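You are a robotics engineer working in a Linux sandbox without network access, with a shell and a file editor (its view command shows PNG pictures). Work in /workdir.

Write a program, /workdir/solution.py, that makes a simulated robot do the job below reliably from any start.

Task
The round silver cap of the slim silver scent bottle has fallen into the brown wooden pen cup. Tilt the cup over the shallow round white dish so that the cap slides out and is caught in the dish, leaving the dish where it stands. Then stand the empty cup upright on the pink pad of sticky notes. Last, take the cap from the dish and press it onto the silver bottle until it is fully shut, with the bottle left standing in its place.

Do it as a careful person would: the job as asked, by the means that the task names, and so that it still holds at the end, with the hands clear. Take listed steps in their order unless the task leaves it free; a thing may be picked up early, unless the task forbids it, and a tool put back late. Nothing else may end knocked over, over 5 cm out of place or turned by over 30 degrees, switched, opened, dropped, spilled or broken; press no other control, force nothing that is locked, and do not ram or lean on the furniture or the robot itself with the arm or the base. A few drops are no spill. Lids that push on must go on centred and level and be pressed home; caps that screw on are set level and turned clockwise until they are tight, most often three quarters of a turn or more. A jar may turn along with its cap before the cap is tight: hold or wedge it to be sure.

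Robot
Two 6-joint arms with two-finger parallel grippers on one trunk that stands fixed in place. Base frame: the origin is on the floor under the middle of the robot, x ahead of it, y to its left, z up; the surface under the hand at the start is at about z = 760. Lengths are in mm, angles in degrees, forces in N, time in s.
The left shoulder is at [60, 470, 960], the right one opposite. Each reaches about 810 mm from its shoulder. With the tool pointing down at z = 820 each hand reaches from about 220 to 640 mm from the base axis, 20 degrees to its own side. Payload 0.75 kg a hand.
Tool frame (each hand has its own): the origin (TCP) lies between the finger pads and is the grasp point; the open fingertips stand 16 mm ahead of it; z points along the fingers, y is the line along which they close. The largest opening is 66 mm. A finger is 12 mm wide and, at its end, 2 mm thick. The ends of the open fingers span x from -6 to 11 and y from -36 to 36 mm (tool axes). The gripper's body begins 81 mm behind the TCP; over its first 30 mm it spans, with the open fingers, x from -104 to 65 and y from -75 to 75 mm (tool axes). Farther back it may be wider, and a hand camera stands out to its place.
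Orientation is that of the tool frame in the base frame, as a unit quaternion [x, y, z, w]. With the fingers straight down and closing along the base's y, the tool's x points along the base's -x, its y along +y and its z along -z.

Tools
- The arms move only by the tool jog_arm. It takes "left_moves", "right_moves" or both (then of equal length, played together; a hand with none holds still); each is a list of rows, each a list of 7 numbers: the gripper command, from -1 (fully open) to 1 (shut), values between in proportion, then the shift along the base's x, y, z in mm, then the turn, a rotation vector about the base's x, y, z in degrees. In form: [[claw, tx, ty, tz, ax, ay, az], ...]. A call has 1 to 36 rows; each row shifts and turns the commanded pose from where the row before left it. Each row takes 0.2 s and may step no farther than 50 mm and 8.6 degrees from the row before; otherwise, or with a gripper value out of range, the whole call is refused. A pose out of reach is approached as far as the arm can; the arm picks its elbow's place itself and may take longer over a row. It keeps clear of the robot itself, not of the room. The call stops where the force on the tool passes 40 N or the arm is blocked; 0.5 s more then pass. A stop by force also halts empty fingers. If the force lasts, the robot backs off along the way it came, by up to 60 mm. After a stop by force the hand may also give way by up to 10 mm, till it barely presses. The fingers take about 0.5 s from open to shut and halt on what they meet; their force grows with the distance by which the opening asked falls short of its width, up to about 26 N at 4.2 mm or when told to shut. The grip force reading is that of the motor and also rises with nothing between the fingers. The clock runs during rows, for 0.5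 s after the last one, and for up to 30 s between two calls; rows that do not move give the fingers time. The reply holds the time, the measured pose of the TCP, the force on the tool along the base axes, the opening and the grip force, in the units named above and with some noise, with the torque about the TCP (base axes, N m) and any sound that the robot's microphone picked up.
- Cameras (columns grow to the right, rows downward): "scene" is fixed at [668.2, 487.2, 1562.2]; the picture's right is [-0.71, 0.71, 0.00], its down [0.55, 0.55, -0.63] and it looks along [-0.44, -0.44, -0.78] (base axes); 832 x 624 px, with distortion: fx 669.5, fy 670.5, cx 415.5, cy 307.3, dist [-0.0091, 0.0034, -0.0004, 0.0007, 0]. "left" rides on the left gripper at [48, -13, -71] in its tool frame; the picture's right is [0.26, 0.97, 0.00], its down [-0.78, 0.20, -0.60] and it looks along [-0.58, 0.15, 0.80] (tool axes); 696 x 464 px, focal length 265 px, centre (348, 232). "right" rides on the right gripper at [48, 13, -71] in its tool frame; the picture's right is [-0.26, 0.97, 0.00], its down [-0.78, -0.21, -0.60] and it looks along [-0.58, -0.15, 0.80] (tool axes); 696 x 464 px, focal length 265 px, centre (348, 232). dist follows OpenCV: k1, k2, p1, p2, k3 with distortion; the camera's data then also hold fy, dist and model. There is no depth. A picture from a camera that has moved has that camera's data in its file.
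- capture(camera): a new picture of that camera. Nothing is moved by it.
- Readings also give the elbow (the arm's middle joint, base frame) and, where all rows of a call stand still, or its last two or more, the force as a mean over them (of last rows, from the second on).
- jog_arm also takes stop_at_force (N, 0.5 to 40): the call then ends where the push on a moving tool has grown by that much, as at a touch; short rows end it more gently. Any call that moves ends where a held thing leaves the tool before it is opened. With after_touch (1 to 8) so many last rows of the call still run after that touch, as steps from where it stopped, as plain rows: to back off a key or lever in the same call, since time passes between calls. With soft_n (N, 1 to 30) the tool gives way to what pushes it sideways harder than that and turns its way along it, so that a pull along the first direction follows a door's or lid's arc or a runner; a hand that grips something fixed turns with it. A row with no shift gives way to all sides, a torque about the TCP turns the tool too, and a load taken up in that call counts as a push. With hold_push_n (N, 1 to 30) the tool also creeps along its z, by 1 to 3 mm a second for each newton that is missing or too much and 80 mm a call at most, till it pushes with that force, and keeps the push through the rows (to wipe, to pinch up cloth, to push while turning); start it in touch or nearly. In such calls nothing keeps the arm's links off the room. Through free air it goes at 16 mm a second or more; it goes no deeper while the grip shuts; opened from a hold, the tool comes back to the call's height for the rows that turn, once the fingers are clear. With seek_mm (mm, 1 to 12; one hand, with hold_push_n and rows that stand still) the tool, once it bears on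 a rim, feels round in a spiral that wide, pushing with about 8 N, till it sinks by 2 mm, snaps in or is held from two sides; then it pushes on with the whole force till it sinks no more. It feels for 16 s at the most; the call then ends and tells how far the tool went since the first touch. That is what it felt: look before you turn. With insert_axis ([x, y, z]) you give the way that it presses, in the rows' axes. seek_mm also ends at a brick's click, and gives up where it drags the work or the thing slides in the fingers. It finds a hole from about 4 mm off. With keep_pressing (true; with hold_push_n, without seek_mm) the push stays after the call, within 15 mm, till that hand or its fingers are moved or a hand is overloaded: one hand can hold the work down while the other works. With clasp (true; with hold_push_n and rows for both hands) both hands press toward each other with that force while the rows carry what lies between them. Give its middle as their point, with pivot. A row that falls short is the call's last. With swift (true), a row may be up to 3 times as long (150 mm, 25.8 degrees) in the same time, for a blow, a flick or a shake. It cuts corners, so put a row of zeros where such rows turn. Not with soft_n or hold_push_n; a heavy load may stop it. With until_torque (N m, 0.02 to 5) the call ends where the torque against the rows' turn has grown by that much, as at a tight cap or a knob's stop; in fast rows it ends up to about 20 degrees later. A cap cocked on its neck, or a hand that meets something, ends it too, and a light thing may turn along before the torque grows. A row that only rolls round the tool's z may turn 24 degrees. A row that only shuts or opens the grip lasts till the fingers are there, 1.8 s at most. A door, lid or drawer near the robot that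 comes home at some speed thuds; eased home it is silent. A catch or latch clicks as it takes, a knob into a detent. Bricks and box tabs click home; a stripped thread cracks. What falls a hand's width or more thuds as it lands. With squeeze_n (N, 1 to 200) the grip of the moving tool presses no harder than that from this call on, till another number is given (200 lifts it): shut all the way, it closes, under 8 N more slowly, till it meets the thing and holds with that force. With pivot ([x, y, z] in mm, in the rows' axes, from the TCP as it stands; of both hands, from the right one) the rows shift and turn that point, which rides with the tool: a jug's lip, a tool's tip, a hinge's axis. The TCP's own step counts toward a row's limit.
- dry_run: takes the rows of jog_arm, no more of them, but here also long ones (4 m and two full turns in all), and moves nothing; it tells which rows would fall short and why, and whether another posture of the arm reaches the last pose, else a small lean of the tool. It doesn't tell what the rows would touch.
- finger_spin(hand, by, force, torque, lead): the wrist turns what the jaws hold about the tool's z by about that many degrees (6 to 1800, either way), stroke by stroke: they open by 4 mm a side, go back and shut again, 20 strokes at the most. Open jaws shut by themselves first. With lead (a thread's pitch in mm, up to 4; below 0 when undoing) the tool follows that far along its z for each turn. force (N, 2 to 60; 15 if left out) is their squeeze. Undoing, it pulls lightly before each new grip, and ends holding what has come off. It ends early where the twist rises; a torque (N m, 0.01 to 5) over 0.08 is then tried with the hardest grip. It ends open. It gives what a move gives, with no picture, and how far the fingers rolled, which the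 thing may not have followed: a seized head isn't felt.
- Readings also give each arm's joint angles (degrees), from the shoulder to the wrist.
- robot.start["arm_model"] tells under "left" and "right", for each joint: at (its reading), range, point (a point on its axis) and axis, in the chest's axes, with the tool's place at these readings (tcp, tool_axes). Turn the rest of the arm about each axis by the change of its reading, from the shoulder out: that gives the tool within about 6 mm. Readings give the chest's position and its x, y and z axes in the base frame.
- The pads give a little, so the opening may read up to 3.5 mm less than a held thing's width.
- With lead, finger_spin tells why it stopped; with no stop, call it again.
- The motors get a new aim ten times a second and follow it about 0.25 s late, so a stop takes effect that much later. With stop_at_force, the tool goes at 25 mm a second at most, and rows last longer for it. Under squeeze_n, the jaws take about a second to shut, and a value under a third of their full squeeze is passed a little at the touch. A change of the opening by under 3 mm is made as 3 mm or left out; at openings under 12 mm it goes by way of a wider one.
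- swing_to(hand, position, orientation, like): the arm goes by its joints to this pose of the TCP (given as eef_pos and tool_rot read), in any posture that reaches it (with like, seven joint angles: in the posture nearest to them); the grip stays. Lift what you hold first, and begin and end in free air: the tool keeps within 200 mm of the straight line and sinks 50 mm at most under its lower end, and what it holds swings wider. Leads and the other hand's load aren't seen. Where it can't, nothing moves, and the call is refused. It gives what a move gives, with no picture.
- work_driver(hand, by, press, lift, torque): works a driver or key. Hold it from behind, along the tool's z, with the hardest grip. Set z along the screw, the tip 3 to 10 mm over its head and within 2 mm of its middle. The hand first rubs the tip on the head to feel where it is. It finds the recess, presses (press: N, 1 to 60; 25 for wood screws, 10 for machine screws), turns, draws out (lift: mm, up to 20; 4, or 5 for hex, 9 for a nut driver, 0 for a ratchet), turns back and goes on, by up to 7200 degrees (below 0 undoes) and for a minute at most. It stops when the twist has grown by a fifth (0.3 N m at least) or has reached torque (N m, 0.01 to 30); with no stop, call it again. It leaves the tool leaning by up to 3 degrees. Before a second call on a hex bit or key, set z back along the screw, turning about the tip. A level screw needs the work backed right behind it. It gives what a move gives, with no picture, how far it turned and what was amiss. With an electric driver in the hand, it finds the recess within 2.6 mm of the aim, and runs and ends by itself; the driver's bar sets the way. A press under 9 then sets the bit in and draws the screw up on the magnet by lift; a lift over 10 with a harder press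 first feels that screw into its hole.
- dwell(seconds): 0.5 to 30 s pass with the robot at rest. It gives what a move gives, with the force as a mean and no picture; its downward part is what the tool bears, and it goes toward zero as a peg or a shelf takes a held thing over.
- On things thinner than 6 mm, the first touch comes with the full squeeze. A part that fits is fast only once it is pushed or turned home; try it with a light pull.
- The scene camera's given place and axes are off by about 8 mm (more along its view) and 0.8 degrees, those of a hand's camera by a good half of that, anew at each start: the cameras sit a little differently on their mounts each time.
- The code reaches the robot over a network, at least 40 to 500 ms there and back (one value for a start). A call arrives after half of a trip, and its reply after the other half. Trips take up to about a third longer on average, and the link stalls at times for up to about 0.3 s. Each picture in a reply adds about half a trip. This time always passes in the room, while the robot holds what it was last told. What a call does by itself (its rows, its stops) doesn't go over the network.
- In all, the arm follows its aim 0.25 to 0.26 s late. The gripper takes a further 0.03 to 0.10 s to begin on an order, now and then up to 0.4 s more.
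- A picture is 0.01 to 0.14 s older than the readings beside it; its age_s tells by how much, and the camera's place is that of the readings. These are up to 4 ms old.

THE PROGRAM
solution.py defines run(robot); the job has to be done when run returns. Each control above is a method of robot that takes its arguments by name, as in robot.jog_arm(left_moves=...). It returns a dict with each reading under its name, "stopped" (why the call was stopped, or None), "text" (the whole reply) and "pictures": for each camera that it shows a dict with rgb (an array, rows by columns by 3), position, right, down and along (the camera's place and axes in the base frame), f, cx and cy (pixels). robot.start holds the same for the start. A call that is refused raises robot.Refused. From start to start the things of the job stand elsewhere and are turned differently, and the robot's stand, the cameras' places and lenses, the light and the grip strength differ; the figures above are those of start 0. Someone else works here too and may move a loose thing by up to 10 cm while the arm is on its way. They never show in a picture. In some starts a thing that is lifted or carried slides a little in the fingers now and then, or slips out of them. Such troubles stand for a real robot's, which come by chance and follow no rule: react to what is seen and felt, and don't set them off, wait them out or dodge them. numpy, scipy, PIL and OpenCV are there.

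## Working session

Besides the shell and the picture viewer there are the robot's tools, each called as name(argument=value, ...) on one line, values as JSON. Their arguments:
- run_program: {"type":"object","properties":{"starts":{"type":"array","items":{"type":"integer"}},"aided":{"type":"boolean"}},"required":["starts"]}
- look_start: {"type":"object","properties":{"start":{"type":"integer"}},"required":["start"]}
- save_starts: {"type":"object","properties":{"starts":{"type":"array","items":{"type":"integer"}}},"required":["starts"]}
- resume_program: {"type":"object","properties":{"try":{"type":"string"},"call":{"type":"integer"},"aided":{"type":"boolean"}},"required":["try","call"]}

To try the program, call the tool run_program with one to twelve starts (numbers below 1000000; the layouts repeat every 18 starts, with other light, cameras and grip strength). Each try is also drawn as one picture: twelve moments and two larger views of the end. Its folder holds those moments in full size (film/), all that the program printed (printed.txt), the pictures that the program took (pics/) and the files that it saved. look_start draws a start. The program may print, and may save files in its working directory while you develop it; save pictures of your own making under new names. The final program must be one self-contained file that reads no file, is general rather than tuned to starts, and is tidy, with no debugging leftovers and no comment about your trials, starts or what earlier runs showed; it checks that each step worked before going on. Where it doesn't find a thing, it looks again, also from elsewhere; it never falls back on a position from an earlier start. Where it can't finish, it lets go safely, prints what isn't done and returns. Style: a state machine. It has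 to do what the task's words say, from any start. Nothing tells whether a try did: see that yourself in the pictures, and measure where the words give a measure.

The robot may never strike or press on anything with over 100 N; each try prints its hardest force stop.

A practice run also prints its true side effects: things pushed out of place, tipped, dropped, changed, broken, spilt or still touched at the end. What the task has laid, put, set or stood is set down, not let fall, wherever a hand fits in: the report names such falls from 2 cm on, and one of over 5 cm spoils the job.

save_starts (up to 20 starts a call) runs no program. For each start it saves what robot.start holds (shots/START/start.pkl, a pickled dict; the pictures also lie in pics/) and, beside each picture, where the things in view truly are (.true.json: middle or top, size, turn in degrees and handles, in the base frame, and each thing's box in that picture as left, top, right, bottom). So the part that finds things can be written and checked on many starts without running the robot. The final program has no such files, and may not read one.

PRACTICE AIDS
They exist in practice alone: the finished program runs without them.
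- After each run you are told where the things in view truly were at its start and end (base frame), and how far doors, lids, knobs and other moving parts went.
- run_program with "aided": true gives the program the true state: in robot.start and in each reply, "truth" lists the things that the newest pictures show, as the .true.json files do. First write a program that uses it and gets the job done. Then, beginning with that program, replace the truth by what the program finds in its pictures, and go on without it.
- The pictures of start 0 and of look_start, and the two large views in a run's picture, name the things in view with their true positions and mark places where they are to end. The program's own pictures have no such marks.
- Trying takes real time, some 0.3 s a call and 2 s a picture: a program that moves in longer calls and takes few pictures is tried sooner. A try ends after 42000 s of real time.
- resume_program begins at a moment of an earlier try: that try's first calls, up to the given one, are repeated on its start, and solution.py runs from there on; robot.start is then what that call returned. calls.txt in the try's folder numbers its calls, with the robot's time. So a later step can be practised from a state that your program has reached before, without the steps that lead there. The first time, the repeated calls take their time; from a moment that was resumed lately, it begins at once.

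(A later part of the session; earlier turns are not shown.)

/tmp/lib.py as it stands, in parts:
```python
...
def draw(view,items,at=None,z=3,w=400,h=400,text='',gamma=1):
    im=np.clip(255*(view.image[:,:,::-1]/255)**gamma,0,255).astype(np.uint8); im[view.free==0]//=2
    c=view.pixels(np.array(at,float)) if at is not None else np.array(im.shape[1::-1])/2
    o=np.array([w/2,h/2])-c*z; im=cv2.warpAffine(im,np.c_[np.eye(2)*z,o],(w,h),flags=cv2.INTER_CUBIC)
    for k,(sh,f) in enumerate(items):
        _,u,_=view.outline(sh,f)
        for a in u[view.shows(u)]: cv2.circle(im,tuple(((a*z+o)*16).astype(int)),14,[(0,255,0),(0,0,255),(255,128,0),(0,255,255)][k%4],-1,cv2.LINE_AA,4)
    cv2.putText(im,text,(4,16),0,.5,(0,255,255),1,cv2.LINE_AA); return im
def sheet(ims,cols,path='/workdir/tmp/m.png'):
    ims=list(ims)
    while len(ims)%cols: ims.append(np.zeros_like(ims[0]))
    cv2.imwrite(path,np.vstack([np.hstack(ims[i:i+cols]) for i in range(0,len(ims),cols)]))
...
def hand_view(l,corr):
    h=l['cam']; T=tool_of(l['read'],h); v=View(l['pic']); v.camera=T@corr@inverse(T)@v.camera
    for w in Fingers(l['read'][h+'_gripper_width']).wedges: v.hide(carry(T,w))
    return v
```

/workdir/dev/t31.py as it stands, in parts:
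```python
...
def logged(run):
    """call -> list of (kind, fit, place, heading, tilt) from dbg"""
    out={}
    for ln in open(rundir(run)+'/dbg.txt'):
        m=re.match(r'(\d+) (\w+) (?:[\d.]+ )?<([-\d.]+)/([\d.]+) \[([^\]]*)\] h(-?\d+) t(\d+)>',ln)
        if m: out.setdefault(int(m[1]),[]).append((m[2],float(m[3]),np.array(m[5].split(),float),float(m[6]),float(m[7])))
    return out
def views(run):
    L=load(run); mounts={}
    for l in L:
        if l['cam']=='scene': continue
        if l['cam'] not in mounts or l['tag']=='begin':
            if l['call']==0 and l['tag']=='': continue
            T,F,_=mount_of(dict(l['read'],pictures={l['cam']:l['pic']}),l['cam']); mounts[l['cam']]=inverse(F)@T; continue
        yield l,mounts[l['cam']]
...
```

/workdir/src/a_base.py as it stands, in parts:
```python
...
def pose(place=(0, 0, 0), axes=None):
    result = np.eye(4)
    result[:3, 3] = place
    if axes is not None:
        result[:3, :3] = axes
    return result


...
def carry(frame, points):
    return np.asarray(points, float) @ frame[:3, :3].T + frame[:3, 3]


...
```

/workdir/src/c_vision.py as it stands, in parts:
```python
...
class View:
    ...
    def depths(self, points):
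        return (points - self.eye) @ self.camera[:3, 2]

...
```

```bash
cd /workdir; sed -n 300,600p src/j_job.py; cat dev/h.py dev/experiments.py dev/sm.py dev/ed.py
```

```text
                dish = self.measure_dish(view)
                place = dish[:3, 3]
            spot, glitter = glitter_spot(view, dish, place, 42)
            seen = glitter > CAP_GLITTER and search_cap(view, dish, spot)
            note("cap", glitter, seen, seen and seen.merit)
            if seen and seen.merit > 1.3 and seen.share > 0.98:
                break
        if not seen or seen.merit < 1.0:
            return False
        level = pose(layout[DISH][:3, 3])
        self.cap = resting(level @ inverse(dish) @ seen.frame, level)
        return True

    def measure_dish(self, view):
        seen = track(view, DISH, self.layout[DISH], 15, 2)
        note("dish", seen)
        if seen.fit < GOOD_FIT[DISH] - 0.12:
            raise Setback("the dish is not where it was")
        dish = pose(seen.frame[:3, 3], align(UP, seen.frame[:3, 2]))
        self.layout.measured(DISH, dish)
        return dish

    def find_cap(self):
        if self.look_for_cap(self.layout[DISH][:3, 3]):
            self.done.add(POURED)
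            return self.reach_cap
        return self.search_table

    def search_table(self):
        self.park(self.arm)
        if any(self.look_for_cap(place) for place in self.layout.strays(self.layout.scene(), self.first_view)):
            return self.reach_cap
        if POURED in self.done:
            raise Setback("the cap is nowhere to be seen")
        self.cap_is_out = False
        return self.next_step()

    def reach_cap(self):
        layout = self.layout
        plan = self.either_arm(lambda arm, room: cap_plan(arm, room, self.cap, cap_holds(arm, room, layout[BOTTLE])))
        handy = plan or handiness(self.rig.arms, layout.room(), layout[DISH], layout[BOTTLE])
        for least in (-0.5, -3.0, -6.0):
            plan = plan or self.either_arm(lambda arm, room: cap_turning(arm, room, self.cap, layout[DISH], handy, least))
        self.set_off(plan, "no hand can take the cap as it lies")
        self.arm.grip(plan.opening)
        return self.take_cap

    def take_cap(self):
        arm, cap = self.arm, self.cap
        held = inverse(self.plan.end) @ cap
        for step, doubt in ((1, 10), (2, 3), (3, 2), (4, 2)):
            view = arm.look()
            seen = track(view, CAP, cap, doubt, 3, kind=GlitteringSighting)
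            note("cap", seen, seen.merit)
            if step == 1:
                seen = self.second_opinion(view, seen)
                if angle_between(seen.frame[:3, 2], cap[:3, 2]) > 22 and seen.merit > 1.1:
                    turning = align(cap[:3, 2], seen.frame[:3, 2])
                    self.cap = resting(turned(cap, turning, carry(cap, CAP.middle)), self.layout[DISH])
                    return self.reach_cap
            if seen.merit < 0.8:
                raise Setback("the cap is not where it was")
            cap = pose(seen.frame[:3, 3], align(cap[:3, 2], seen.frame[:3, 2]) @ cap[:3, :3])
            arm.move(cap_approach(cap @ inverse(held))[step], 6, within=1.5 if step > 1 else 3)
        self.pick_up(CAP, held, 35)
        return self.next_step() if POURED in self.done else self.lay_cap

    def second_opinion(self, view, seen):
        """Searches afresh, from this second side, which way the cap points."""
        expected = carry(self.cap, CAP.middle)
        spot = view.at_height(view.pixels(carry(seen.frame, CAP.middle)), expected[2])
        other = search_cap(view, shifted(self.layout[DISH], spot - expected), spot)
        note("other", other, other and other.merit)
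        return other if other and other.merit > seen.merit + 0.12 else seen

    def lay_cap(self):
        arm, room, dish = self.arm, self.layout.room(), self.layout[DISH]
        handy = handiness(self.rig.arms, room, dish, self.layout[BOTTLE]) if BOTTLE in self.layout.places else {}
        plan = (cap_laying(arm, room, arm.load, dish, handy)
                or cap_laying(arm, room, arm.load, dish, dict.fromkeys(range(0, 360, 20), 0.0)))
        if not plan:
            self.lower_onto(dish[:3, 3] + UP * 8)
            return self.next_step()
        self.set_off(plan)
        self.set_down(DISH, dish, lambda dish: laid(arm.load, dish, self.plan.heading, self.plan.dip), 36)
        arm.move(cap_approach(arm.tool)[0], 8)
        return self.next_step()

    # -- the bottle

    def reach_bottle(self):
        arm, load, bottle = self.arm, self.arm.load, self.layout[BOTTLE]
        plan = cap_fitting(arm, self.layout.room(), load, bottle)
        if not plan:
            return self.lay_cap
        self.set_off(plan)
        self.gauge = Gauge(arm, bottle, plan.heading)
        if not self.gauge.measure(19):
            arm.move(shifted(cap_descent(arm, arm.load, bottle, plan.heading)[1], UP * 15), 8)
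            if not self.gauge.measure(19):
                raise Setback("the bottle is not where it was")
        return self.reach_bottle if arm.load.differs(load) else self.post_watcher

    def post_watcher(self):
        arm, watcher, bottle = self.arm, self.rig.other(self.arm), self.layout[BOTTLE]
        room = self.layout.room([ball for posture in self.plan.path[::2] for ball in arm.balls(posture)])
        post = watch_post(watcher, room, bottle, self.plan.heading + 8 * arm.sign)
        note("plan", post)
        if post:
            with contextlib.suppress(Setback):
                self.travel(watcher, post.path[0])
                watcher.grip(66)
                self.gauge.post(watcher)
        return self.bring_cap_over

    def bring_cap_over(self):
        arm, gauge = self.arm, self.gauge
        arm.move(cap_descent(arm, arm.load, gauge.bottle, gauge.heading)[1], 8, within=4)
        return self.hook_cap if gauge.measure(5) and gauge.within_reach() else self.reach_bottle

    def hook_cap(self):
        """Comes down in small steps, and stops before a rim that lands on the neck bears on it."""
        arm, gauge = self.arm, self.gauge
        shift = about_z(gauge.heading) @ [*next(self.aim_shifts), 0]
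        for height in (28, 18):
            arm.move(shifted(gauge.target(height), shift), 6)
        looks, behind, gain = [13, 8], 0.0, 0.0
        for _ in range(40):
            if looks and gauge.foot[2] < looks[0]:
                looks = [height for height in looks if height < gauge.foot[2]]
                gauge.measure(2)
            height = gauge.foot[2]
            if height < -5.5 or behind > (4.5 if gain < 0.5 else 6.5):
                break
            here, below = (gauge.target(each)[:3, 3] + shift for each in (height, height - 1.5))
            note("trail", about_z(-gauge.heading)[:2] @ (arm.tool[:3, 3] - here), height, behind)
            arm.creep(below - here + (0.4 if height > 3 else 0.2) * (here - arm.tool[:3, 3]))
            gain = height - gauge.foot[2]
            behind = max(0.0, 0.9 * behind + (1.5 - gain) * np.interp(height, [2.5, 4, 8, 10], [1, 0.45, 0.45, 0]))
        follow_load(arm, arm.look())
        note("hooked", gauge.foot, shift)
        return self.level_cap if gauge.foot[2] < -4 else self.lift_cap_off

    def lift_cap_off(self):
        arm, gauge = self.arm, self.gauge
        arm.move(shifted(arm.tool, arm.held[:3, 2] * 22), 5)
        gauge.measure(3)
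        return self.hook_cap if gauge.watcher and gauge.within_reach() else self.reach_bottle

    def level_cap(self):
        """Turns the hooked cap upright about the neck inside it, and lets it drop on."""
        arm, hooked, pivot = self.arm, self.arm.tool, carry(self.arm.held, UP * 3)
        lean = turn_vector(align(arm.held[:3, 2], self.gauge.bottle[:3, 2]))
        for share in (0.25, 0.5, 0.75, 1.0):
            arm.move(shifted(turned(hooked, turn(share * lean), pivot), -UP * 3 * share), 4, within=2.5)
            note("level", self.gauge.foot)
        if self.gauge.foot[2] > -5.5:
            return self.lift_cap_off
        arm.load = None
        self.layout.places[CAPPED] = self.layout.places.pop(BOTTLE)
        arm.grip(45)
        arm.move(cap_approach(arm.tool)[0], 8)
        self.park(self.rig.other(arm))
        return self.reach_top

    def reach_top(self):
        self.set_off(self.either_arm(lambda arm, room: cap_press(arm, room, self.layout[CAPPED])),
                     "no hand can press on the cap")
        self.arm.grip(0)
        return self.press_cap

    def press_cap(self):
        """Presses with the fingertips until the cap is heard to snap, and keeps them from pushing sideways."""
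        arm, bottle, axes = self.arm, self.layout[CAPPED], self.plan.end[:3, :3]
        for height, doubt in ((22, 17), (12, 4), (6, 2)):
            view = arm.look()
            seen = track(view, CAPPED, bottle, doubt, 2, pivot=UP * CAPPED.height)
            note("capped", seen, view.agreement(CAP, seen.frame @ pose(UP * SEAT)), cap_cover(view, seen.frame @ pose(UP * SEAT)))
            if seen.fit < GOOD_FIT[CAPPED]:
                raise Setback("the cap is not seen on the bottle")
            bottle, cap = seen.frame, seen.frame @ pose(UP * SEAT)
            if view.agreement(CAP, cap)[0] + cap_cover(view, cap) < 0.5:
                self.layout.places[BOTTLE] = self.layout.places.pop(CAPPED)
                raise Setback("the cap is not on the bottle")
            arm.move(over_cap(bottle, axes, height), 5, within=2)
        touch = over_cap(bottle, axes, 0)[:3, 3]
        for _ in range(50):
            arm.creep((touch - arm.tool[:3, 3]) * [0.5, 0.5, 0] - UP * 2)
            note("push", arm.tool[:3, 3] - touch, arm.reading("force"))
            force = arm.reading("force")
            if force[2] > 33 or size(force) > 37 or self.rig.heard("snap") or arm.tool[2, 3] < touch[2] - 12:
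                break
        self.firm_presses += force[2] > 28 and arm.tool[2, 3] < touch[2] + 5
        for _ in range(30):
            arm.creep((touch - arm.tool[:3, 3]) * [0.5, 0.5, 0] + UP * 4)
            note("lift", arm.tool[:3, 3] - touch, arm.reading("force"))
            if arm.tool[2, 3] > touch[2] + 4:
                break
        arm.move(over_cap(bottle, axes, 40), 8)
        if not self.rig.heard("snap") and self.firm_presses < 2:
            return self.press_cap
        self.done.add(SHUT)
        return self.finish

    def finish(self):
        for arm in self.rig.arms:
            self.park(arm)
        self.layout.recheck(self.layout.scene())
        state = self.next_step()
        return None if state == self.finish else state

    # -- when something goes wrong

    def back_off(self, arm):
        """Frees a hand from whatever it is at."""
        if arm.load and arm.opening < arm.load.shape.radius:
            arm.load = None
        if arm.tool[2, 3] > TABLE + 200:
            return
        if arm.load:
            away = arm.held[:3, 2] if arm.held[2, 2] > 0.8 else UP
            arm.move(shifted(arm.tool, away * 30), 8)
        else:
            arm.grip(min(66, arm.opening + 14))
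            arm.move(shifted(arm.tool, UP * 10 - arm.tool[:3, 2] * 60), 8)

    def recover(self):
        for arm in (self.arm, self.rig.other(self.arm)):
            with contextlib.suppress(Setback):
                self.back_off(arm)
        for arm in (self.rig.other(self.arm), self.arm):
            with contextlib.suppress(Setback):
                self.park(arm)
        return self.survey

    def lower_onto(self, place):
        """Lowers the load onto a place, however it sits in the fingers, and opens the hand."""
        arm = self.arm
        self.set_off(overlook(arm, self.room(), place + UP * 40), "there is no room to put it down")
        points = carry(arm.tool, arm.load.points)
        down = shifted(arm.tool, place - np.r_[points[:, :2].mean(0), points[:, 2].min()])
        arm.move(shifted(down, UP * 30), 8)
        arm.lower(shifted(down, -UP * 5))
        arm.load = None
        arm.grip(min(66, arm.opening + 14))
        arm.move(shifted(arm.tool, UP * 60), 8)

    def let_go(self):
        """Puts down whatever is still held, and takes both hands out of the way."""
        if self.arm.load:
            with contextlib.suppress(Setback):
                self.put_cup_down() if self.arm.load.shape is CUP else self.lay_cap()
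        if self.arm.load:
            with contextlib.suppress(Setback):
                self.lower_onto(np.r_[self.cup_home[:2], TABLE])
        self.recover()


def run(robot):
    Job(robot).run()
"""Harness: runs the Job with logging; truth is only printed, never used."""
import sys; sys.path.insert(0,'/workdir/dev')
from lib import *
import traceback
N=dict(cup='wooden pen cup',dish='trinket dish',pad='sticky notes',bottle='silver scent bottle',cap='silver bottle cap')
SHOW=dict(down='cup pad cap',cup='cup',load='*',pad='pad cup',stood='cup pad',moved='cup dish pad bottle cap',cap='cap',dish='dish',tilt='cup cap dish',glitter='cap dish',bottle='rel',cross='rel',hooked='rel',level='rel',capped='rel',push='rel',lift='rel')
def fmt(w):
    if isinstance(w,S.Sighting): return f'<{w.fit:.2f}/{w.share:.2f} {w.frame[:3,3].round(1)} h{heading_of(w.frame[:3,2]):.0f} t{angle_between(w.frame[:3,2],UP):.0f}>'
    if isinstance(w,S.Move): return f"{w.arm.name} {w.path[-1].round()} spare {w.spare:.0f} pitch {90-angle_between(w.end[:3,2],-UP):.0f} "+' '.join(f'{k}={getattr(w,k):.0f}' for k in('heading','lean','dip','opening') if hasattr(w,k))
    if isinstance(w,tuple): return ' '.join(map(fmt,w))
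    if isinstance(w,(float,np.floating)): return f'{w:.2f}'
    if isinstance(w,np.ndarray): return str(w.round(1))
    return str(w)
def start(robot,Job=None,first=None,peek=True):
    so=sys.stdout; dbg=open('dbg.txt','w',buffering=1); spy=Spy(robot); job=(Job or S.Job)(spy); trail=[]; aided='truth' in robot.start; k=[0]
    def tell(keys):
        T=spy.truth; out=[]
        for key in keys.split():
            if key=='*': key=S.NAMES[job.arm.load.shape]
            if key=='rel' and N['cap'] in T and N['bottle'] in T: c,b=T[N['cap']],T[N['bottle']]; out.append(f"{np.array(c['centre'])-b['centre']+[0,0,40]} t{c['tilt']} b{b['tilt']}")
            elif N.get(key) in T: out.append(f"{key} {T[N[key]]['centre']} t{T[N[key]].get('tilt')}")
        return ' '.join(out)
    def note(what,*w):
        if what=='state': spy.tag=w[0]; print('--',w[0],spy.calls,job.rig.readings['time'],file=dbg); return
        if what=='trail': trail.append('%.1f,%.1f,%.1f(%.0f)'%(*w[0],w[1],w[2])); return
        if what=='hooked': print('   ',*trail[-12:],file=dbg); trail.clear()
        if aided and peek:
            if what=='tilt' and w[0] in(90,130,153): job.rig.picture('scene')
            elif what=='tilt': return
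            if what in('push','lift'):
                k[0]+=1
                if k[0]%4==0: job.arm.look()
        print(spy.calls,what,*map(fmt,w),'|',tell(SHOW.get(what,'')),file=dbg)
    class Tee:
        def write(s,t):
            dbg.write(t)
            if t.startswith(('Setback','Giving','Not')): so.write(t[:110]+' ')
            if t.startswith('Done'): so.write('+')
        def flush(s): pass
    S.note=note; sys.stdout=Tee()
    if first: job.begin=types.MethodType(first,job)
    try: job.run()
    except Exception: traceback.print_exc(file=dbg); print(traceback.format_exc()[-300:],file=so)
    finally: sys.stdout=so
def run(robot):
    import experiments
    start(robot,experiments.BY_START.get(int(os.getcwd().split('start')[-1])) if 'start' in os.getcwd() else None)
"""Dev-only: provoke rare situations to test the recovery states."""
from lib import *
class Lay(S.Job):
    laid=False
    def reach_pad(self):
        if self.laid: return super().reach_pad()
        self.laid=True; keep=S.STANDING_LEANS; S.STANDING_LEANS=()
        try:
            s=self.put_cup_down()
            while s==self.put_cup_down: s=s()
            return s
        finally: S.STANDING_LEANS=keep
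def dropper(state,shape):
    class Drop(S.Job):
        dropped=False
        def set_off(self,plan,*a):
            arm=plan and plan.arm
            if arm and not self.dropped and arm.load and arm.load.shape is shape and self.visits[state]:
                self.dropped=True
                path=route(arm,self.layout.room_for(arm),arm.joints,plan.path[0],56,arm.load,180)
                arm.run(path[:max(2,len(path)//3)]); arm.grip(66); arm.grip(0); print('TEST DROP',arm.held[:3,3].round())
            return super().set_off(plan,*a)
    return Drop
BY_START={60:Lay,61:dropper('reach_dish',CUP),62:dropper('reach_bottle',CAP),63:dropper('reach_pad',CUP)}
"""Condensed view of dbg.txt: sm.py RUN_START ..."""
import re,sys,glob
for a in sys.argv[1:]:
    r,_,s=a.partition('_')
    for d in sorted(glob.glob(f'/workdir/runs/{int(r):03d}_start{s or "*"}')):
        out=[d.split('/')[-1]+':']; fits=[]
        def flush():
            if fits: out.append('('+' '.join(f'{k}{min(v for kk,v in fits if kk==k):.2f}' for k in dict.fromkeys(k for k,_ in fits))+')'); fits.clear()
        for ln in open(d+'/dbg.txt'):
            if m:=re.match(r'-- (\w+) (\d+)',ln):
                flush()
                if m[1] in('take_cap','lay_cap','hook_cap','press_cap','recover','search_table','put_cup_back','pour','take_cup','stand_cup','find_cap','post_watcher'): out.append(f'{m[1].upper()}@{m[2]}')
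            elif m:=re.match(r'\d+ plan (\w)\w+ \[(.*?)\] spare (\S+) pitch (\S+)',ln): flush(); out.append(f"[{m[1]} e{m[2].split()[2]} s{m[3]} p{m[4]}]")
            elif 'plan None' in ln: out.append('[NONE]')
            elif m:=re.match(r'\d+ hooked \[(.*?)\] .*\| (.*)',ln): flush(); out.append('hk'+m[1].split()[2]+' '+re.sub(r' +',' ',m[2]))
            elif m:=re.match(r"\d+ moved (\['.*?\])",ln): out.append('MOVED'+m[1])
            elif m:=re.match(r'\d+ glitter (\S+)',ln): out.append('g'+m[1])
            elif m:=re.match(r'\d+ find (\w+) <([\d.]+)',ln):
                if float(m[2])<.65: out.append(f'find-{m[1]}{m[2]}')
            elif m:=re.match(r'\d+ (load|cup|cap|pad|dish|bottle|capped|post|cross|stood) (?:[\d.]+ )?<([-\d.]+)',ln):
                fits.append((m[1],float(m[2])))
                if m[1]=='load' and (n:=re.search(r'> \[(.*?)\] \[(.*?)\]',ln)):
                    v=[abs(float(x)) for x in n[1].split()]; w=[abs(float(x)) for x in n[2].split()]
                    if max(v)>4 or max(w)>5: out.append(f'SLID{max(v):.0f}/{max(w):.0f}@{ln.split()[0]}')
            elif ln.startswith(('Setback','Giving','Not done','Traceback')): flush(); out.append('!!'+ln.strip()[:70])
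            elif m:=re.search(r'\[call (\d+) .*?(heard: \w+|stopped)',ln): out.append(f'<{m[2][-4:]}@{m[1]}>')
        flush(); print(*out); print()
def sub(path,a,b):
    path='/workdir/'+path; s=open(path).read(); assert s.count(a)==1,(path,s.count(a),a); open(path,'w').write(s.replace(a,b))
def between(path,a,b,new):
    path='/workdir/'+path; s=open(path).read(); assert s.count(a)==1,(path,s.count(a),a); i=s.index(a); j=s.index(b,i+len(a)) if b else len(s); open(path,'w').write(s[:i]+new+s[j:])
```

```bash
cd /workdir/dev; python3 sm.py 41_62 41_61 41_63 | cut -c1-2600; cat t31.py | head -50; cat t51.py; cat lib.py
```

```text
041_start62: [l e101. s12 p31] TAKE_CUP@10 (cup1.15 load1.22) [l e95. s4 p-6] (load1.22) POUR@30 (load1.23) g0.87 [l e134. s11 p30] SLID12/5@50 (load1.27) [l e133. s11 p35] (load1.28) STAND_CUP@53 (load1.18 pad0.60 stood1.27) FIND_CAP@63 [l e80. s31 p72] (dish0.92 cap0.54) [l e78. s41 p72] (dish0.87 cap0.34) [l e71. s0 p66] TAKE_CAP@71 (cap0.31) [l e89. s5 p34] TAKE_CAP@76 SLID22/180@90 (cap0.33 load0.87) LAY_CAP@90 [l e62. s8 p68] !!Setback in lay_cap: the cap has slipped out of the fingers. RECOVER@96 FIND_CAP@100 [l e80. s31 p72] (dish0.97) [l e71. s37 p72] (dish0.90) SEARCH_TABLE@104 [l e76. s27 p58] (cap0.20) [l e60. s39 p58] (cap0.91) [l e59. s-0 p59] TAKE_CAP@112 (cap0.86 load0.83) LAY_CAP@123 [l e69. s3 p45] SLID23/45@126 (load0.71 dish0.95) FIND_CAP@139 [l e79. s31 p72] (dish0.96 cap0.60) [l e78. s7 p37] TAKE_CAP@145 (cap0.22) !!Setback in take_cap: the cap is not where it was. RECOVER@150 FIND_CAP@156 [l e79. s31 p72] (dish0.72 cap0.51) [l e72. s39 p72] (dish0.79 cap0.55) [l e80. s1 p54] TAKE_CAP@162 (cap0.27) !!Setback in take_cap: the cap is not where it was. RECOVER@165 FIND_CAP@169 [l e79. s31 p72] (dish0.67 cap0.48) [l e71. s39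 p72] (dish0.78 cap0.54) [l e80. s1 p55] TAKE_CAP@175 (cap0.34) !!Setback in take_cap: the cap is not where it was. RECOVER@182 FIND_CAP@186 [l e79. s31 p72] (dish0.72 cap0.52) [l e71. s39 p72] (dish0.78 cap0.38) [l e71. s2 p66] TAKE_CAP@192 (cap0.23) !!Setback in take_cap: the cap is not where it was. RECOVER@193 FIND_CAP@197 [l e79. s31 p72] (dish0.72 cap0.51) [l e71. s39 p72] (dish0.83 cap0.59) [l e78. s0 p57] TAKE_CAP@203 (cap0.33) !!Setback in take_cap: the cap is not where it was. RECOVER@211 FIND_CAP@215 [l e79. s31 p72] (dish0.74 cap0.52) [l e72. s34 p72] (dish0.87 cap0.61) [l e80. s1 p55] TAKE_CAP@221 (cap0.25) [l e55. s-0 p74] TAKE_CAP@224 (cap0.27) !!Setback in take_cap: the left arm cannot make a straight move. RECOVER@225 FIND_CAP@229 [l e79. s31 p72] (dish0.64 cap0.54) [l e71. s39 p72] (dish0.85 cap0.56) [l e73. s1 p61] TAKE_CAP@235 (cap0.41) !!Setback in take_cap: the left arm cannot make a straight move. RECOVER@236 FIND_CAP@240 [l e79. s31 p72] (dish0.73 cap0.52) [l e71. s39 p72] (dish0.80 cap0.54) [l e73. s-0 p62] TAKE_CAP@246 (cap0.36) !!Setback in take_cap: the cap is not where it was. RECOVER@252 FIND_CAP@256 [l e79. s31 p72] (dish0.71 cap0.51) [l e71. s39 p72] (dish0.81 cap0.38) !!Giving up: reach_cap has been tried too often. !!Not done: pressing the cap home on the bottle

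041_start61: [l e141. s8 p35] TAKE_CUP@10 (cup0.98 load1.19) [l e120. s4 p-10] SLID46/127@31 (load0.73) !!Setback in reach_dish: the cup is not made out in the fingers. RECOVER@31 [l e120. s4 p-10] SLID48/125@36 (load0.97) [l e117. s12 p22] !!Setback in reach_dish: the left arm has no free way. RECOVER@36 [l e117. s12 p22] !!Setback in reach_dish: the left arm has no free way. RECOVER@38 [l e117. s12 p22] !!Setback in reach_dish: the left arm has no free way. RECOVER@40 [l e117. s12 p22] !!Setback in reach_dish: the left arm has no free way. RECOVER@42 [l e117. s12 p22] !!Setback in reach_dish: the left arm has no free way. RECOVER@43 [l e117. s12 p22] !!Setback in reach_dish: the left arm has no free way. RECOVER@44 [l e117. s12 p22] !!Setback in reach_dish: the left arm has no free way. RECOVER@45 [l e117. s12 p22] !!Setback in reach_dish: the left arm has no free way. RECOVER@46 [l e117. s12 p22] !!Setback in reach_dish: the left arm has no free way. RECOVER@47 [l e117. s12 p22] !!Setback in reach_dish: the left arm has no free way. RECOVER@48 !!Giving up: reach_dish has been tried too often. [l e136. s3 p44] [l e129. s76 p85] !!Not done: tilting the cap out of the cup into the dish !!Not done: standing the cup on the pad !!Not done: pressing the cap home on the bottle

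041_start63: [l e113. s8 p35] TAKE_CUP@10 (cup1.00 load1.06) [l e97. s4 p-10] (load1.08) POUR@27 (load1.04) g0.98 [l e141. s11 p35] SLID53/124@50 (load0.73) !!Setback in reach_pad: the cup is not made out in the fingers. RECOVER@50 [l e141. s11 p35] SLID52/124@59 (load0.75) !!Setback in reach_pad: the cup is not made out in the fingers. RECOVER@59 [l e141. s11 p35] SLID9/93@68 (load0.75) !!Setback in reach_pad: the cup is not made out in the fingers. RECOVER@68 [l e141. s11 p35] SLID6/95@77 (load0.73) !!Setback in reach_pad: the cup is not made out in the fingers. RECOVER@77 [l e141. s11 p35] SLID52/124@86 (load0.75) !!Setback in reach_pad: the cup is not made out in the fingers. RECOVER@86 [l e141. s11 p35] SLID6/95@95 (load0.79) !!Setback in reach_pad: the cup is not made out in the fingers. RECOVER@95 [l e141. s11 p35] SLID6/96@104 (load0.75) !!Setback in reach_pad: the cup is not made out in the fingers. RECOVER@104 [l e141. s11 p35] SLID9/4@113 (load0.76) !!Setback in reach_pad: the cup is not made out in the fingers. RECOVER@113 [l e141. s11 p35] SLID53/124@122 (load0.74) !!Setback in reach_pad: the cup is not made out in the fingers. RECOVER@122 [l e141. s11 p35] SLID6/98@131 (load0.73) !!Setback in reach_pad: the cup is not made out in the fingers. RECOVER@131 [l e141. s11 p35] SLID52/124@140 (load0.74) !!Setback in reach_pad: the cup is not made out in the fingers. RECOVER@140 [l e141. s11 p35] SLID6/95@149 (load0.75) !!Setback in reach_pad: the cup is not made out in the fingers. RECOVER@149 !!Giving up: reach_pad has been tried too often. [l e135. s1 p35] SLID54/123@158 (load0.90) [l e103. s83 p85] !!Not done: standing the cup on the pad !!Not done: pressing the cap home on the bottle

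from lib import *
import re
def logged(run):
    """call -> list of (kind, fit, place, heading, tilt) from dbg"""
    out={}
    for ln in open(rundir(run)+'/dbg.txt'):
        m=re.match(r'(\d+) (\w+) (?:[\d.]+ )?<([-\d.]+)/([\d.]+) \[([^\]]*)\] h(-?\d+) t(\d+)>',ln)
        if m: out.setdefault(int(m[1]),[]).append((m[2],float(m[3]),np.array(m[5].split(),float),float(m[6]),float(m[7])))
    return out
def views(run):
    L=load(run); mounts={}
    for l in L:
        if l['cam']=='scene': continue
        if l['cam'] not in mounts or l['tag']=='begin':
            if l['call']==0 and l['tag']=='': continue
            T,F,_=mount_of(dict(l['read'],pictures={l['cam']:l['pic']}),l['cam']); mounts[l['cam']]=inverse(F)@T; continue
        yield l,mounts[l['cam']]
if __name__=='__main__':
    ims=[]
    for run,calls in (('36_2',(68,94,141,196,201,236,242)),('36_6',None),('36_0',None),('36_8',None)):
        lg=logged(run); k=0
        for l,m in views(run):
            e=[x for x in lg.get(l['call'],[]) if x[0] in('cap','load')]
            if not e or (calls and l['call'] not in calls): continue
            if not calls and l['tag'] not in('take_cap',): continue
            k+=1
            if not calls and k not in(1,4,5): continue
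            v=hand_view(l,m); _,fit,p,h,t=e[0]; f=pose(p,aim(h,t-90)); f=refine([v],CAP,f,Prior(f,1,1),(1.5,1.5))
            c=carry(f,CAP.middle); z=v.depths(c)/265*8
            ims.append(draw(v,[(CAP,f)],c,z,400,400,f"{run} {l['call']} {v.agreement(CAP,f)[0]:.2f}"))
    sheet(ims,4)
from t31 import *
import h
ims=[]
for a in sys.argv[1:]:
  run,calls=a.split(':'); calls=eval('['+calls+']'); lg=logged(run)
  for l,m in views(run):
    if l['call'] in calls:
        v=hand_view(l,m); items=[]
        for k,fit,p,hd,t in lg.get(l['call'],[]):
            sh=dict(load=CAP if l['read'][l['cam']+'_gripper_width']<40 else CUP,bottle=BOTTLE,capped=CAPPED,cap=CAP).get(k)
            if sh: items.append((sh,pose(p,aim(hd,t-90))))
        ims.append(draw(v,items,None,.86,600,400,f"{run} {l['call']}",gamma=.7))
sheet(ims,3)
import sys,glob,pickle,json,types,time,os
import numpy as np, cv2
np.set_printoptions(suppress=True,linewidth=200,precision=2)
def source(): return ''.join(open(f).read() for f in sorted(glob.glob('/workdir/src/[a-z]_*.py')))
S=types.ModuleType('S'); exec(compile(source(),'src','exec'),S.__dict__); S.note=lambda *a:None
globals().update({k:v for k,v in S.__dict__.items() if not k.startswith('__')})
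def rundir(run):
    r,_,s=str(run).partition('_'); return glob.glob(f'/workdir/runs/{int(r):03d}_'+(f'start{s}' if s else '*'))[0]
from spy import Spy,read_log
def load(run):
    d=rundir(run)
    return read_log(d+'/log.pks') if os.path.exists(d+'/log.pks') else pickle.load(open(d+'/log.pkl','rb'))
def shot(s):
    d=pickle.load(open(f'/workdir/shots/{s}/start.pkl','rb'))
    return d,{t['name']:t for c in('left','right','scene') for t in json.load(open(f'/workdir/shots/{s}/pics/000_{c}.true.json'))['things']}
S_NAMES=S.NAMES if hasattr(S,'NAMES') else None
NAMES=dict(cup='wooden pen cup',dish='trinket dish',pad='sticky notes',bottle='silver scent bottle',cap='silver bottle cap')
def tpose(t): return pose([*t['centre'][:2],t['foot_top_z'][0]],about_z(t['yaw']))
def draw(view,items,at=None,z=3,w=400,h=400,text='',gamma=1):
    im=np.clip(255*(view.image[:,:,::-1]/255)**gamma,0,255).astype(np.uint8); im[view.free==0]//=2
    c=view.pixels(np.array(at,float)) if at is not None else np.array(im.shape[1::-1])/2
    o=np.array([w/2,h/2])-c*z; im=cv2.warpAffine(im,np.c_[np.eye(2)*z,o],(w,h),flags=cv2.INTER_CUBIC)
    for k,(sh,f) in enumerate(items):
        _,u,_=view.outline(sh,f)
        for a in u[view.shows(u)]: cv2.circle(im,tuple(((a*z+o)*16).astype(int)),14,[(0,255,0),(0,0,255),(255,128,0),(0,255,255)][k%4],-1,cv2.LINE_AA,4)
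    cv2.putText(im,text,(4,16),0,.5,(0,255,255),1,cv2.LINE_AA); return im
def sheet(ims,cols,path='/workdir/tmp/m.png'):
    ims=list(ims)
    while len(ims)%cols: ims.append(np.zeros_like(ims[0]))
    cv2.imwrite(path,np.vstack([np.hstack(ims[i:i+cols]) for i in range(0,len(ims),cols)]))
def tool_of(read,h): return pose(read[h+'_eef_pos'],Rotation.from_quat(read[h+'_tool_rot']).as_matrix())
def mount_of(start,h):
    v=View(start['pictures'][h]); T=tool_of(start,h); F=Fingers(start[h+'_gripper_width'])
    pr=Prior(T,5,.5); best=None
    for c in sweep(v,F,[shifted(T,d*unit(T[:3,3]-v.eye)) for d in(-10,-6,-3,0,3,6,10)],35,3):
        c=refine([v],F,c,pr); a=v.agreement(F,c)[0]
        if best is None or a>best[0]: best=(a,c)
    return T,best[1],best[0]
def hand_view(l,corr):
    h=l['cam']; T=tool_of(l['read'],h); v=View(l['pic']); v.camera=T@corr@inverse(T)@v.camera
    for w in Fingers(l['read'][h+'_gripper_width']).wedges: v.hide(carry(T,w))
    return v
```

```bash
cd /workdir/dev; grep -nE '^[0-9]+ (cap|other|dish) ' ../runs/041_start62/dbg.txt | cut -c1-190 | head -50; cat t44.py | head -60; cat t46.py
```

```text
49:67 dish <0.92/0.93 [497.4  68.3 762.6] h-137 t2> | dish [498.0, 70.0, 772.0] t0
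50:67 cap 0.92 <0.54/1.00 [513.2  82.6 762.9] h165 t3> 1.29 | cap [515.0, 84.0, 789.0] t167
52:69 dish <0.87/0.90 [497.5  69.5 760.9] h-139 t3> | dish [498.0, 70.0, 772.0] t0
53:69 cap 0.87 <0.34/1.00 [520.5  97.1 779.7] h-86 t100> 1.15 | cap [515.0, 84.0, 789.0] t167
57:72 cap <0.31/1.00 [516.8  95.7 779.4] h-86 t103> 1.09 | cap [515.0, 84.0, 789.0] t167
58:72 other <0.75/1.00 [518.2  84.1 760.5] h173 t7> 1.41 | 
62:77 cap <0.46/0.87 [506.1  83.3 780. ] h-162 t13> 1.22 | cap [515.0, 84.0, 789.0] t167
63:77 other <0.45/1.00 [531.2  13.8 786. ] h-129 t110> 1.21 | 
64:80 cap <0.33/1.00 [506.6  81.8 782.1] h-164 t12> 0.94 | cap [515.0, 84.0, 789.0] t167
65:83 cap <0.34/1.00 [508.3  80.9 780.8] h-153 t13> 0.99 | cap [515.0, 84.0, 789.0] t167
66:86 cap <0.43/1.00 [509.8  80.5 779.8] h-142 t16> 1.09 | cap [515.0, 84.0, 789.0] t167
78:102 dish <0.97/0.55 [496.6  68.1 762.1] h-132 t2> | dish [498.0, 70.0, 772.0] t0
79:102 cap 0.48 False False | cap [587.0, 78.0, 779.0] t180
81:104 dish <0.90/0.65 [499.3  69.5 761.8] h-135 t2> | dish [498.0, 70.0, 772.0] t0
82:104 cap 0.29 False False | cap [587.0, 78.0, 779.0] t180
86:108 cap 0.80 <0.20/0.93 [656.9  78.2 777.6] h-80 t91> 1.00 | cap [587.0, 78.0, 779.0] t180
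88:110 cap 0.85 <0.91/0.98 [585.4  76.5 797.8] h44 t177> 1.26 | cap [587.0, 78.0, 779.0] t180
92:113 cap <0.90/1.00 [585.1  73.7 800.1] h44 t177> 1.65 | cap [587.0, 78.0, 779.0] t180
93:113 other <0.90/1.00 [585.1  73.7 800.1] h44 t177> 1.65 | 
94:115 cap <0.90/1.00 [584.9  73.7 799.8] h39 t177> 1.63 | cap [587.0, 78.0, 779.0] t180
95:117 cap <0.90/1.00 [584.5  73.6 799.5] h34 t177> 1.65 | cap [587.0, 78.0, 779.0] t180
96:119 cap <0.86/1.00 [584.4  73.5 799.5] h34 t177> 1.59 | cap [587.0, 78.0, 779.0] t180
102:126 dish <1.07/0.43 [496.9  67.6 763.4] h-49 t2> | dish [498.0, 70.0, 772.0] t0
104:133 dish <0.97/0.59 [496.3  65.4 763.7] h-109 t3> | dish [498.0, 70.0, 772.0] t0
106:136 dish <0.95/0.51 [495.9  64.8 763.7] h-110 t3> | dish [498.0, 70.0, 772.0] t0
110:141 dish <0.96/0.77 [499.9  67.  762.4] h-137 t2> | dish [500.0, 69.0, 772.0] t0
111:141 cap 0.89 <0.60/1.00 [520.2  73.3 764.6] h124 t5> 1.36 | cap [521.0, 75.0, 790.0] t161
115:146 cap <0.44/1.00 [543.1  75.5 762.5] h117 t6> 1.42 | cap [521.0, 75.0, 790.0] t161
116:146 other <0.42/1.00 [541.6  76.7 761.9] h77 t3> 1.40 | 
117:148 cap <0.32/1.00 [538.   76.7 764.5] h140 t7> 0.83 | cap [521.0, 75.0, 790.0] t161
118:150 cap <0.22/1.00 [537.5  77.5 764. ] h127 t5> 0.58 | cap [521.0, 75.0, 790.0] t161
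125:158 dish <0.72/0.77 [498.6  66.6 762.5] h-131 t2> | dish [500.0, 69.0, 772.0] t0
126:158 cap 0.91 <0.51/1.00 [517.6  74.1 767.5] h142 t6> 1.28 | cap [521.0, 75.0, 790.0] t161
128:160 dish <0.79/0.74 [500.4  69.  761. ] h-123 t3> | dish [500.0, 69.0, 772.0] t0
129:160 cap 0.84 <0.55/1.00 [515.7  85.2 786. ] h-61 t85> 1.01 | cap [521.0, 75.0, 790.0] t161
133:163 cap <0.27/1.00 [521.9  83.9 770.9] h-61 t76> 1.01 | cap [521.0, 75.0, 790.0] t161
134:163 other <0.34/1.00 [540.9  61.6 788.1] h142 t102> 1.02 | 
135:165 cap <0.28/1.00 [524.2  80.6 770.6] h-62 t75> 0.59 | cap [521.0, 75.0, 790.0] t161
142:171 dish <0.67/0.75 [498.5  66.6 761.9] h-129 t3> | dish [500.0, 69.0, 772.0] t0
143:171 cap 0.89 <0.48/1.00 [508.6  82.9 789.5] h-51 t79> 1.23 | cap [521.0, 75.0, 790.0] t161
145:173 dish <0.78/0.72 [500.3  69.  761.1] h-125 t3> | dish [500.0, 69.0, 772.0] t0
146:173 cap 0.83 <0.54/1.00 [515.3  85.3 787.2] h-61 t86> 1.02 | cap [521.0, 75.0, 790.0] t161
150:176 cap <0.44/1.00 [510.9  85.9 791.4] h-62 t83> 1.02 | cap [521.0, 75.0, 790.0] t161
151:176 other <0.30/1.00 [520.   53.8 771.5] h26 t74> 1.10 | 
152:178 cap <0.37/1.00 [509.8  85.6 791.5] h-61 t82> 0.88 | cap [521.0, 75.0, 790.0] t161
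153:180 cap <0.43/1.00 [508.   85.3 792.3] h-57 t82> 0.88 | cap [521.0, 75.0, 790.0] t161
154:182 cap <0.34/1.00 [507.   84.6 791.9] h-54 t81> 0.68 | cap [521.0, 75.0, 790.0] t161
161:188 dish <0.72/0.74 [499.   66.5 761.9] h-154 t2> | dish [500.0, 69.0, 772.0] t0
162:188 cap 0.89 <0.52/1.00 [510.9  83.4 787.3] h-56 t74> 1.24 | cap [521.0, 75.0, 790.0] t161
164:190 dish <0.78/0.72 [500.6  68.9 761.1] h-129 t3> | dish [500.0, 69.0, 772.0] t0
from mkset import *
R=pickle.load(open('/workdir/tmp/set.pkl','rb'))
R=[r for r in R if not(r['l']['tag']=='stand_cup' and r['run'][:3]=='036')]
PV={'reach_bottle':UP*NECK,'press_cap':UP*CAPPED.height}
def polish(view,shape,seen,place,tilt,kind=Sighting,rounds=3):
    for _ in range(rounds):
        middle=carry(seen.frame,shape.middle); ray=unit(middle-view.eye)
        seeds=[turned(seen.frame,turn(axis*tilt),middle) for axis in (*seen.frame[:3,:2].T,*-seen.frame[:3,:2].T)]
        seeds+=[shifted(seen.frame,ray*d*place) for d in(-2,-1,1,2)]
        best=max((track(view,shape,seed,3,tilt,None,kind) for seed in seeds),key=lambda e:e.merit)
        if best.merit<seen.merit+.02: break
        seen=best
    return seen
def A(v,sh,g,pv): return track(v,sh,g,17,2.2,pv)
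def B(v,sh,g,pv): return polish(v,sh,track(v,sh,g,17,2.2,pv),6,3)
def C(v,sh,g,pv): return polish(v,sh,track(v,sh,g,17,4,pv),6,3)
def job(a):
    k,r=a; l=dict(r['l']); l['pic']=dict(l['pic'],rgb=cv2.imdecode(l['pic']['rgb'],1)); v=view_of(l,r['m'],r['lg']); sh=KIND[l['tag']][0]
    rng=np.random.default_rng(k); g=shifted(r['truth'],[*rng.normal(0,9,2),0]); out=[]
    for f in FS:
        t=time.time(); s=f(v,sh,g,PV.get(l['tag'])); out.append((r['merit']-s.merit,size(carry(s.frame,sh.middle)-carry(r['best'],sh.middle)),time.time()-t))
    return out
def evaluate(fs):
    global FS; FS=fs
    with Pool(2) as p: O=np.array(p.map(job,list(enumerate(R))))
    for j,f in enumerate(fs):
        print(f.__name__,'time',O[:,j,2].mean().round(2),'bad',[(r['run'],r['l']['tag'][:7],round(o[0],2),round(o[1])) for r,o in zip(R,O[:,j]) if o[0]>.06 or o[1]>7])
if __name__=='__main__': evaluate([A,B,C])
from mkcap import *
R=pickle.load(open('/workdir/tmp/capset.pkl','rb')); R=[r for r in R if r['merit']>.5 and r['run']!='035_2']
def job(a):
    k,r=a; l=dict(r['l']); l['pic']=dict(l['pic'],rgb=cv2.imdecode(l['pic']['rgb'],1)); v=hand_view(l,r['m']); rng=np.random.default_rng(k)
    dish=shifted(r['dish'],rng.normal(0,[1,1,1])) if l['tag']=='take_cap' else r['dish']
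    t=time.time(); spot,g=glitter_spot(v,dish,r['spot']+[*rng.normal(0,5,2),0],22); s=search_cap(v,dish,spot); tt=l['truth']; c=[x for x in tt if x['name']==NAMES['cap']][0]
    return r['run'],l['call'],l['tag'][:4],round(s.fit,2),round(s.merit-r['merit'],2),round(angle_between(s.frame[:3,2],r['best'][:3,2])),round(angle_between(s.frame[:3,2],UP)-c['tilt']),round(size(carry(s.frame,CAP.middle)-carry(r['best'],CAP.middle))),round(time.time()-t,1)
with Pool(2) as p: O=p.map(job,list(enumerate(R)))
print(len(O),np.mean([o[-1] for o in O]))
for o in O:
    if abs(o[4])>.06 or o[5]>10 or o[7]>4: print(*o)
```

```bash
cd /workdir/dev; cat mkcap.py; cat > t53.py <<'E'
from t31 import *
ims=[]
for l,m in views('41_62'):
    if l['call'] in (67,69,72,77,141,146,158,160):
        v=hand_view(l,m); e=[x for x in logged('41_62')[l['call']] if x[0]=='cap'][0]; f=pose(e[2],aim(e[3],e[4]-90)); c=carry(f,CAP.middle)
        ims.append(draw(v,[],c,v.depths(c)/265*6,400,400,str(l['call'])))
sheet(ims,4)
E
python3 t53.py
```

```text
from t31 import *
from multiprocessing import Pool
def one(run):
    out=[]; prev=None
    for l,m in views(run):
        first=l['tag']!=prev; prev=l['tag']
        if not(l['tag'] in('find_cap','search_table') or (l['tag']=='take_cap' and first)): continue
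        T={t['name']:t for t in l['truth'] or []}; c=T.get(NAMES['cap']); d=T.get(NAMES['dish'])
        if not c or not d: continue
        v=hand_view(l,m); sd=track(v,DISH,pose([*d['centre'][:2],TABLE]),10,2); dish=pose(sd.frame[:3,3],align(UP,sd.frame[:3,2]))
        near=np.array(c['centre'])-[*d['centre'][:2],TABLE]+dish[:3,3]
        spot,g=glitter_spot(v,dish,near,20); s=search_cap(v,dish,spot)
        mid=v.at_height(v.pixels(spot),near[2])
        B=[track(v,CAP,pose(mid-ax@CAP.middle,ax),4,8,kind=GlitteringSighting) for ax in [aim(hd,c['tilt']-90) for hd in range(0,360,10 if 20<c['tilt']<160 else 180)]]
        b=max(B,key=lambda q:q.merit)
        print(run,l['call'],l['tag'][:4],f"{s.fit:.2f} {s.merit:.2f} sh{s.share:.2f} | {b.fit:.2f} {b.merit:.2f} d{angle_between(s.frame[:3,2],b.frame[:3,2]):.0f} t{c['tilt']}",flush=True)
        l=dict(l); l['pic']=dict(l['pic'],rgb=cv2.imencode('.png',l['pic']['rgb'])[1])
        out.append(dict(run=run,l=l,m=m,dish=dish,spot=spot,best=b.frame,merit=b.merit,fit=b.fit))
    return out
if __name__=='__main__':
    runs=[d.split('/')[-1].replace('start','') for d in sorted(glob.glob('/workdir/runs/03[5-8]_*'))]
    with Pool(2) as p: R=sum(p.map(one,runs),[])
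    pickle.dump(R,open('/workdir/tmp/capset.pkl','wb'))
```

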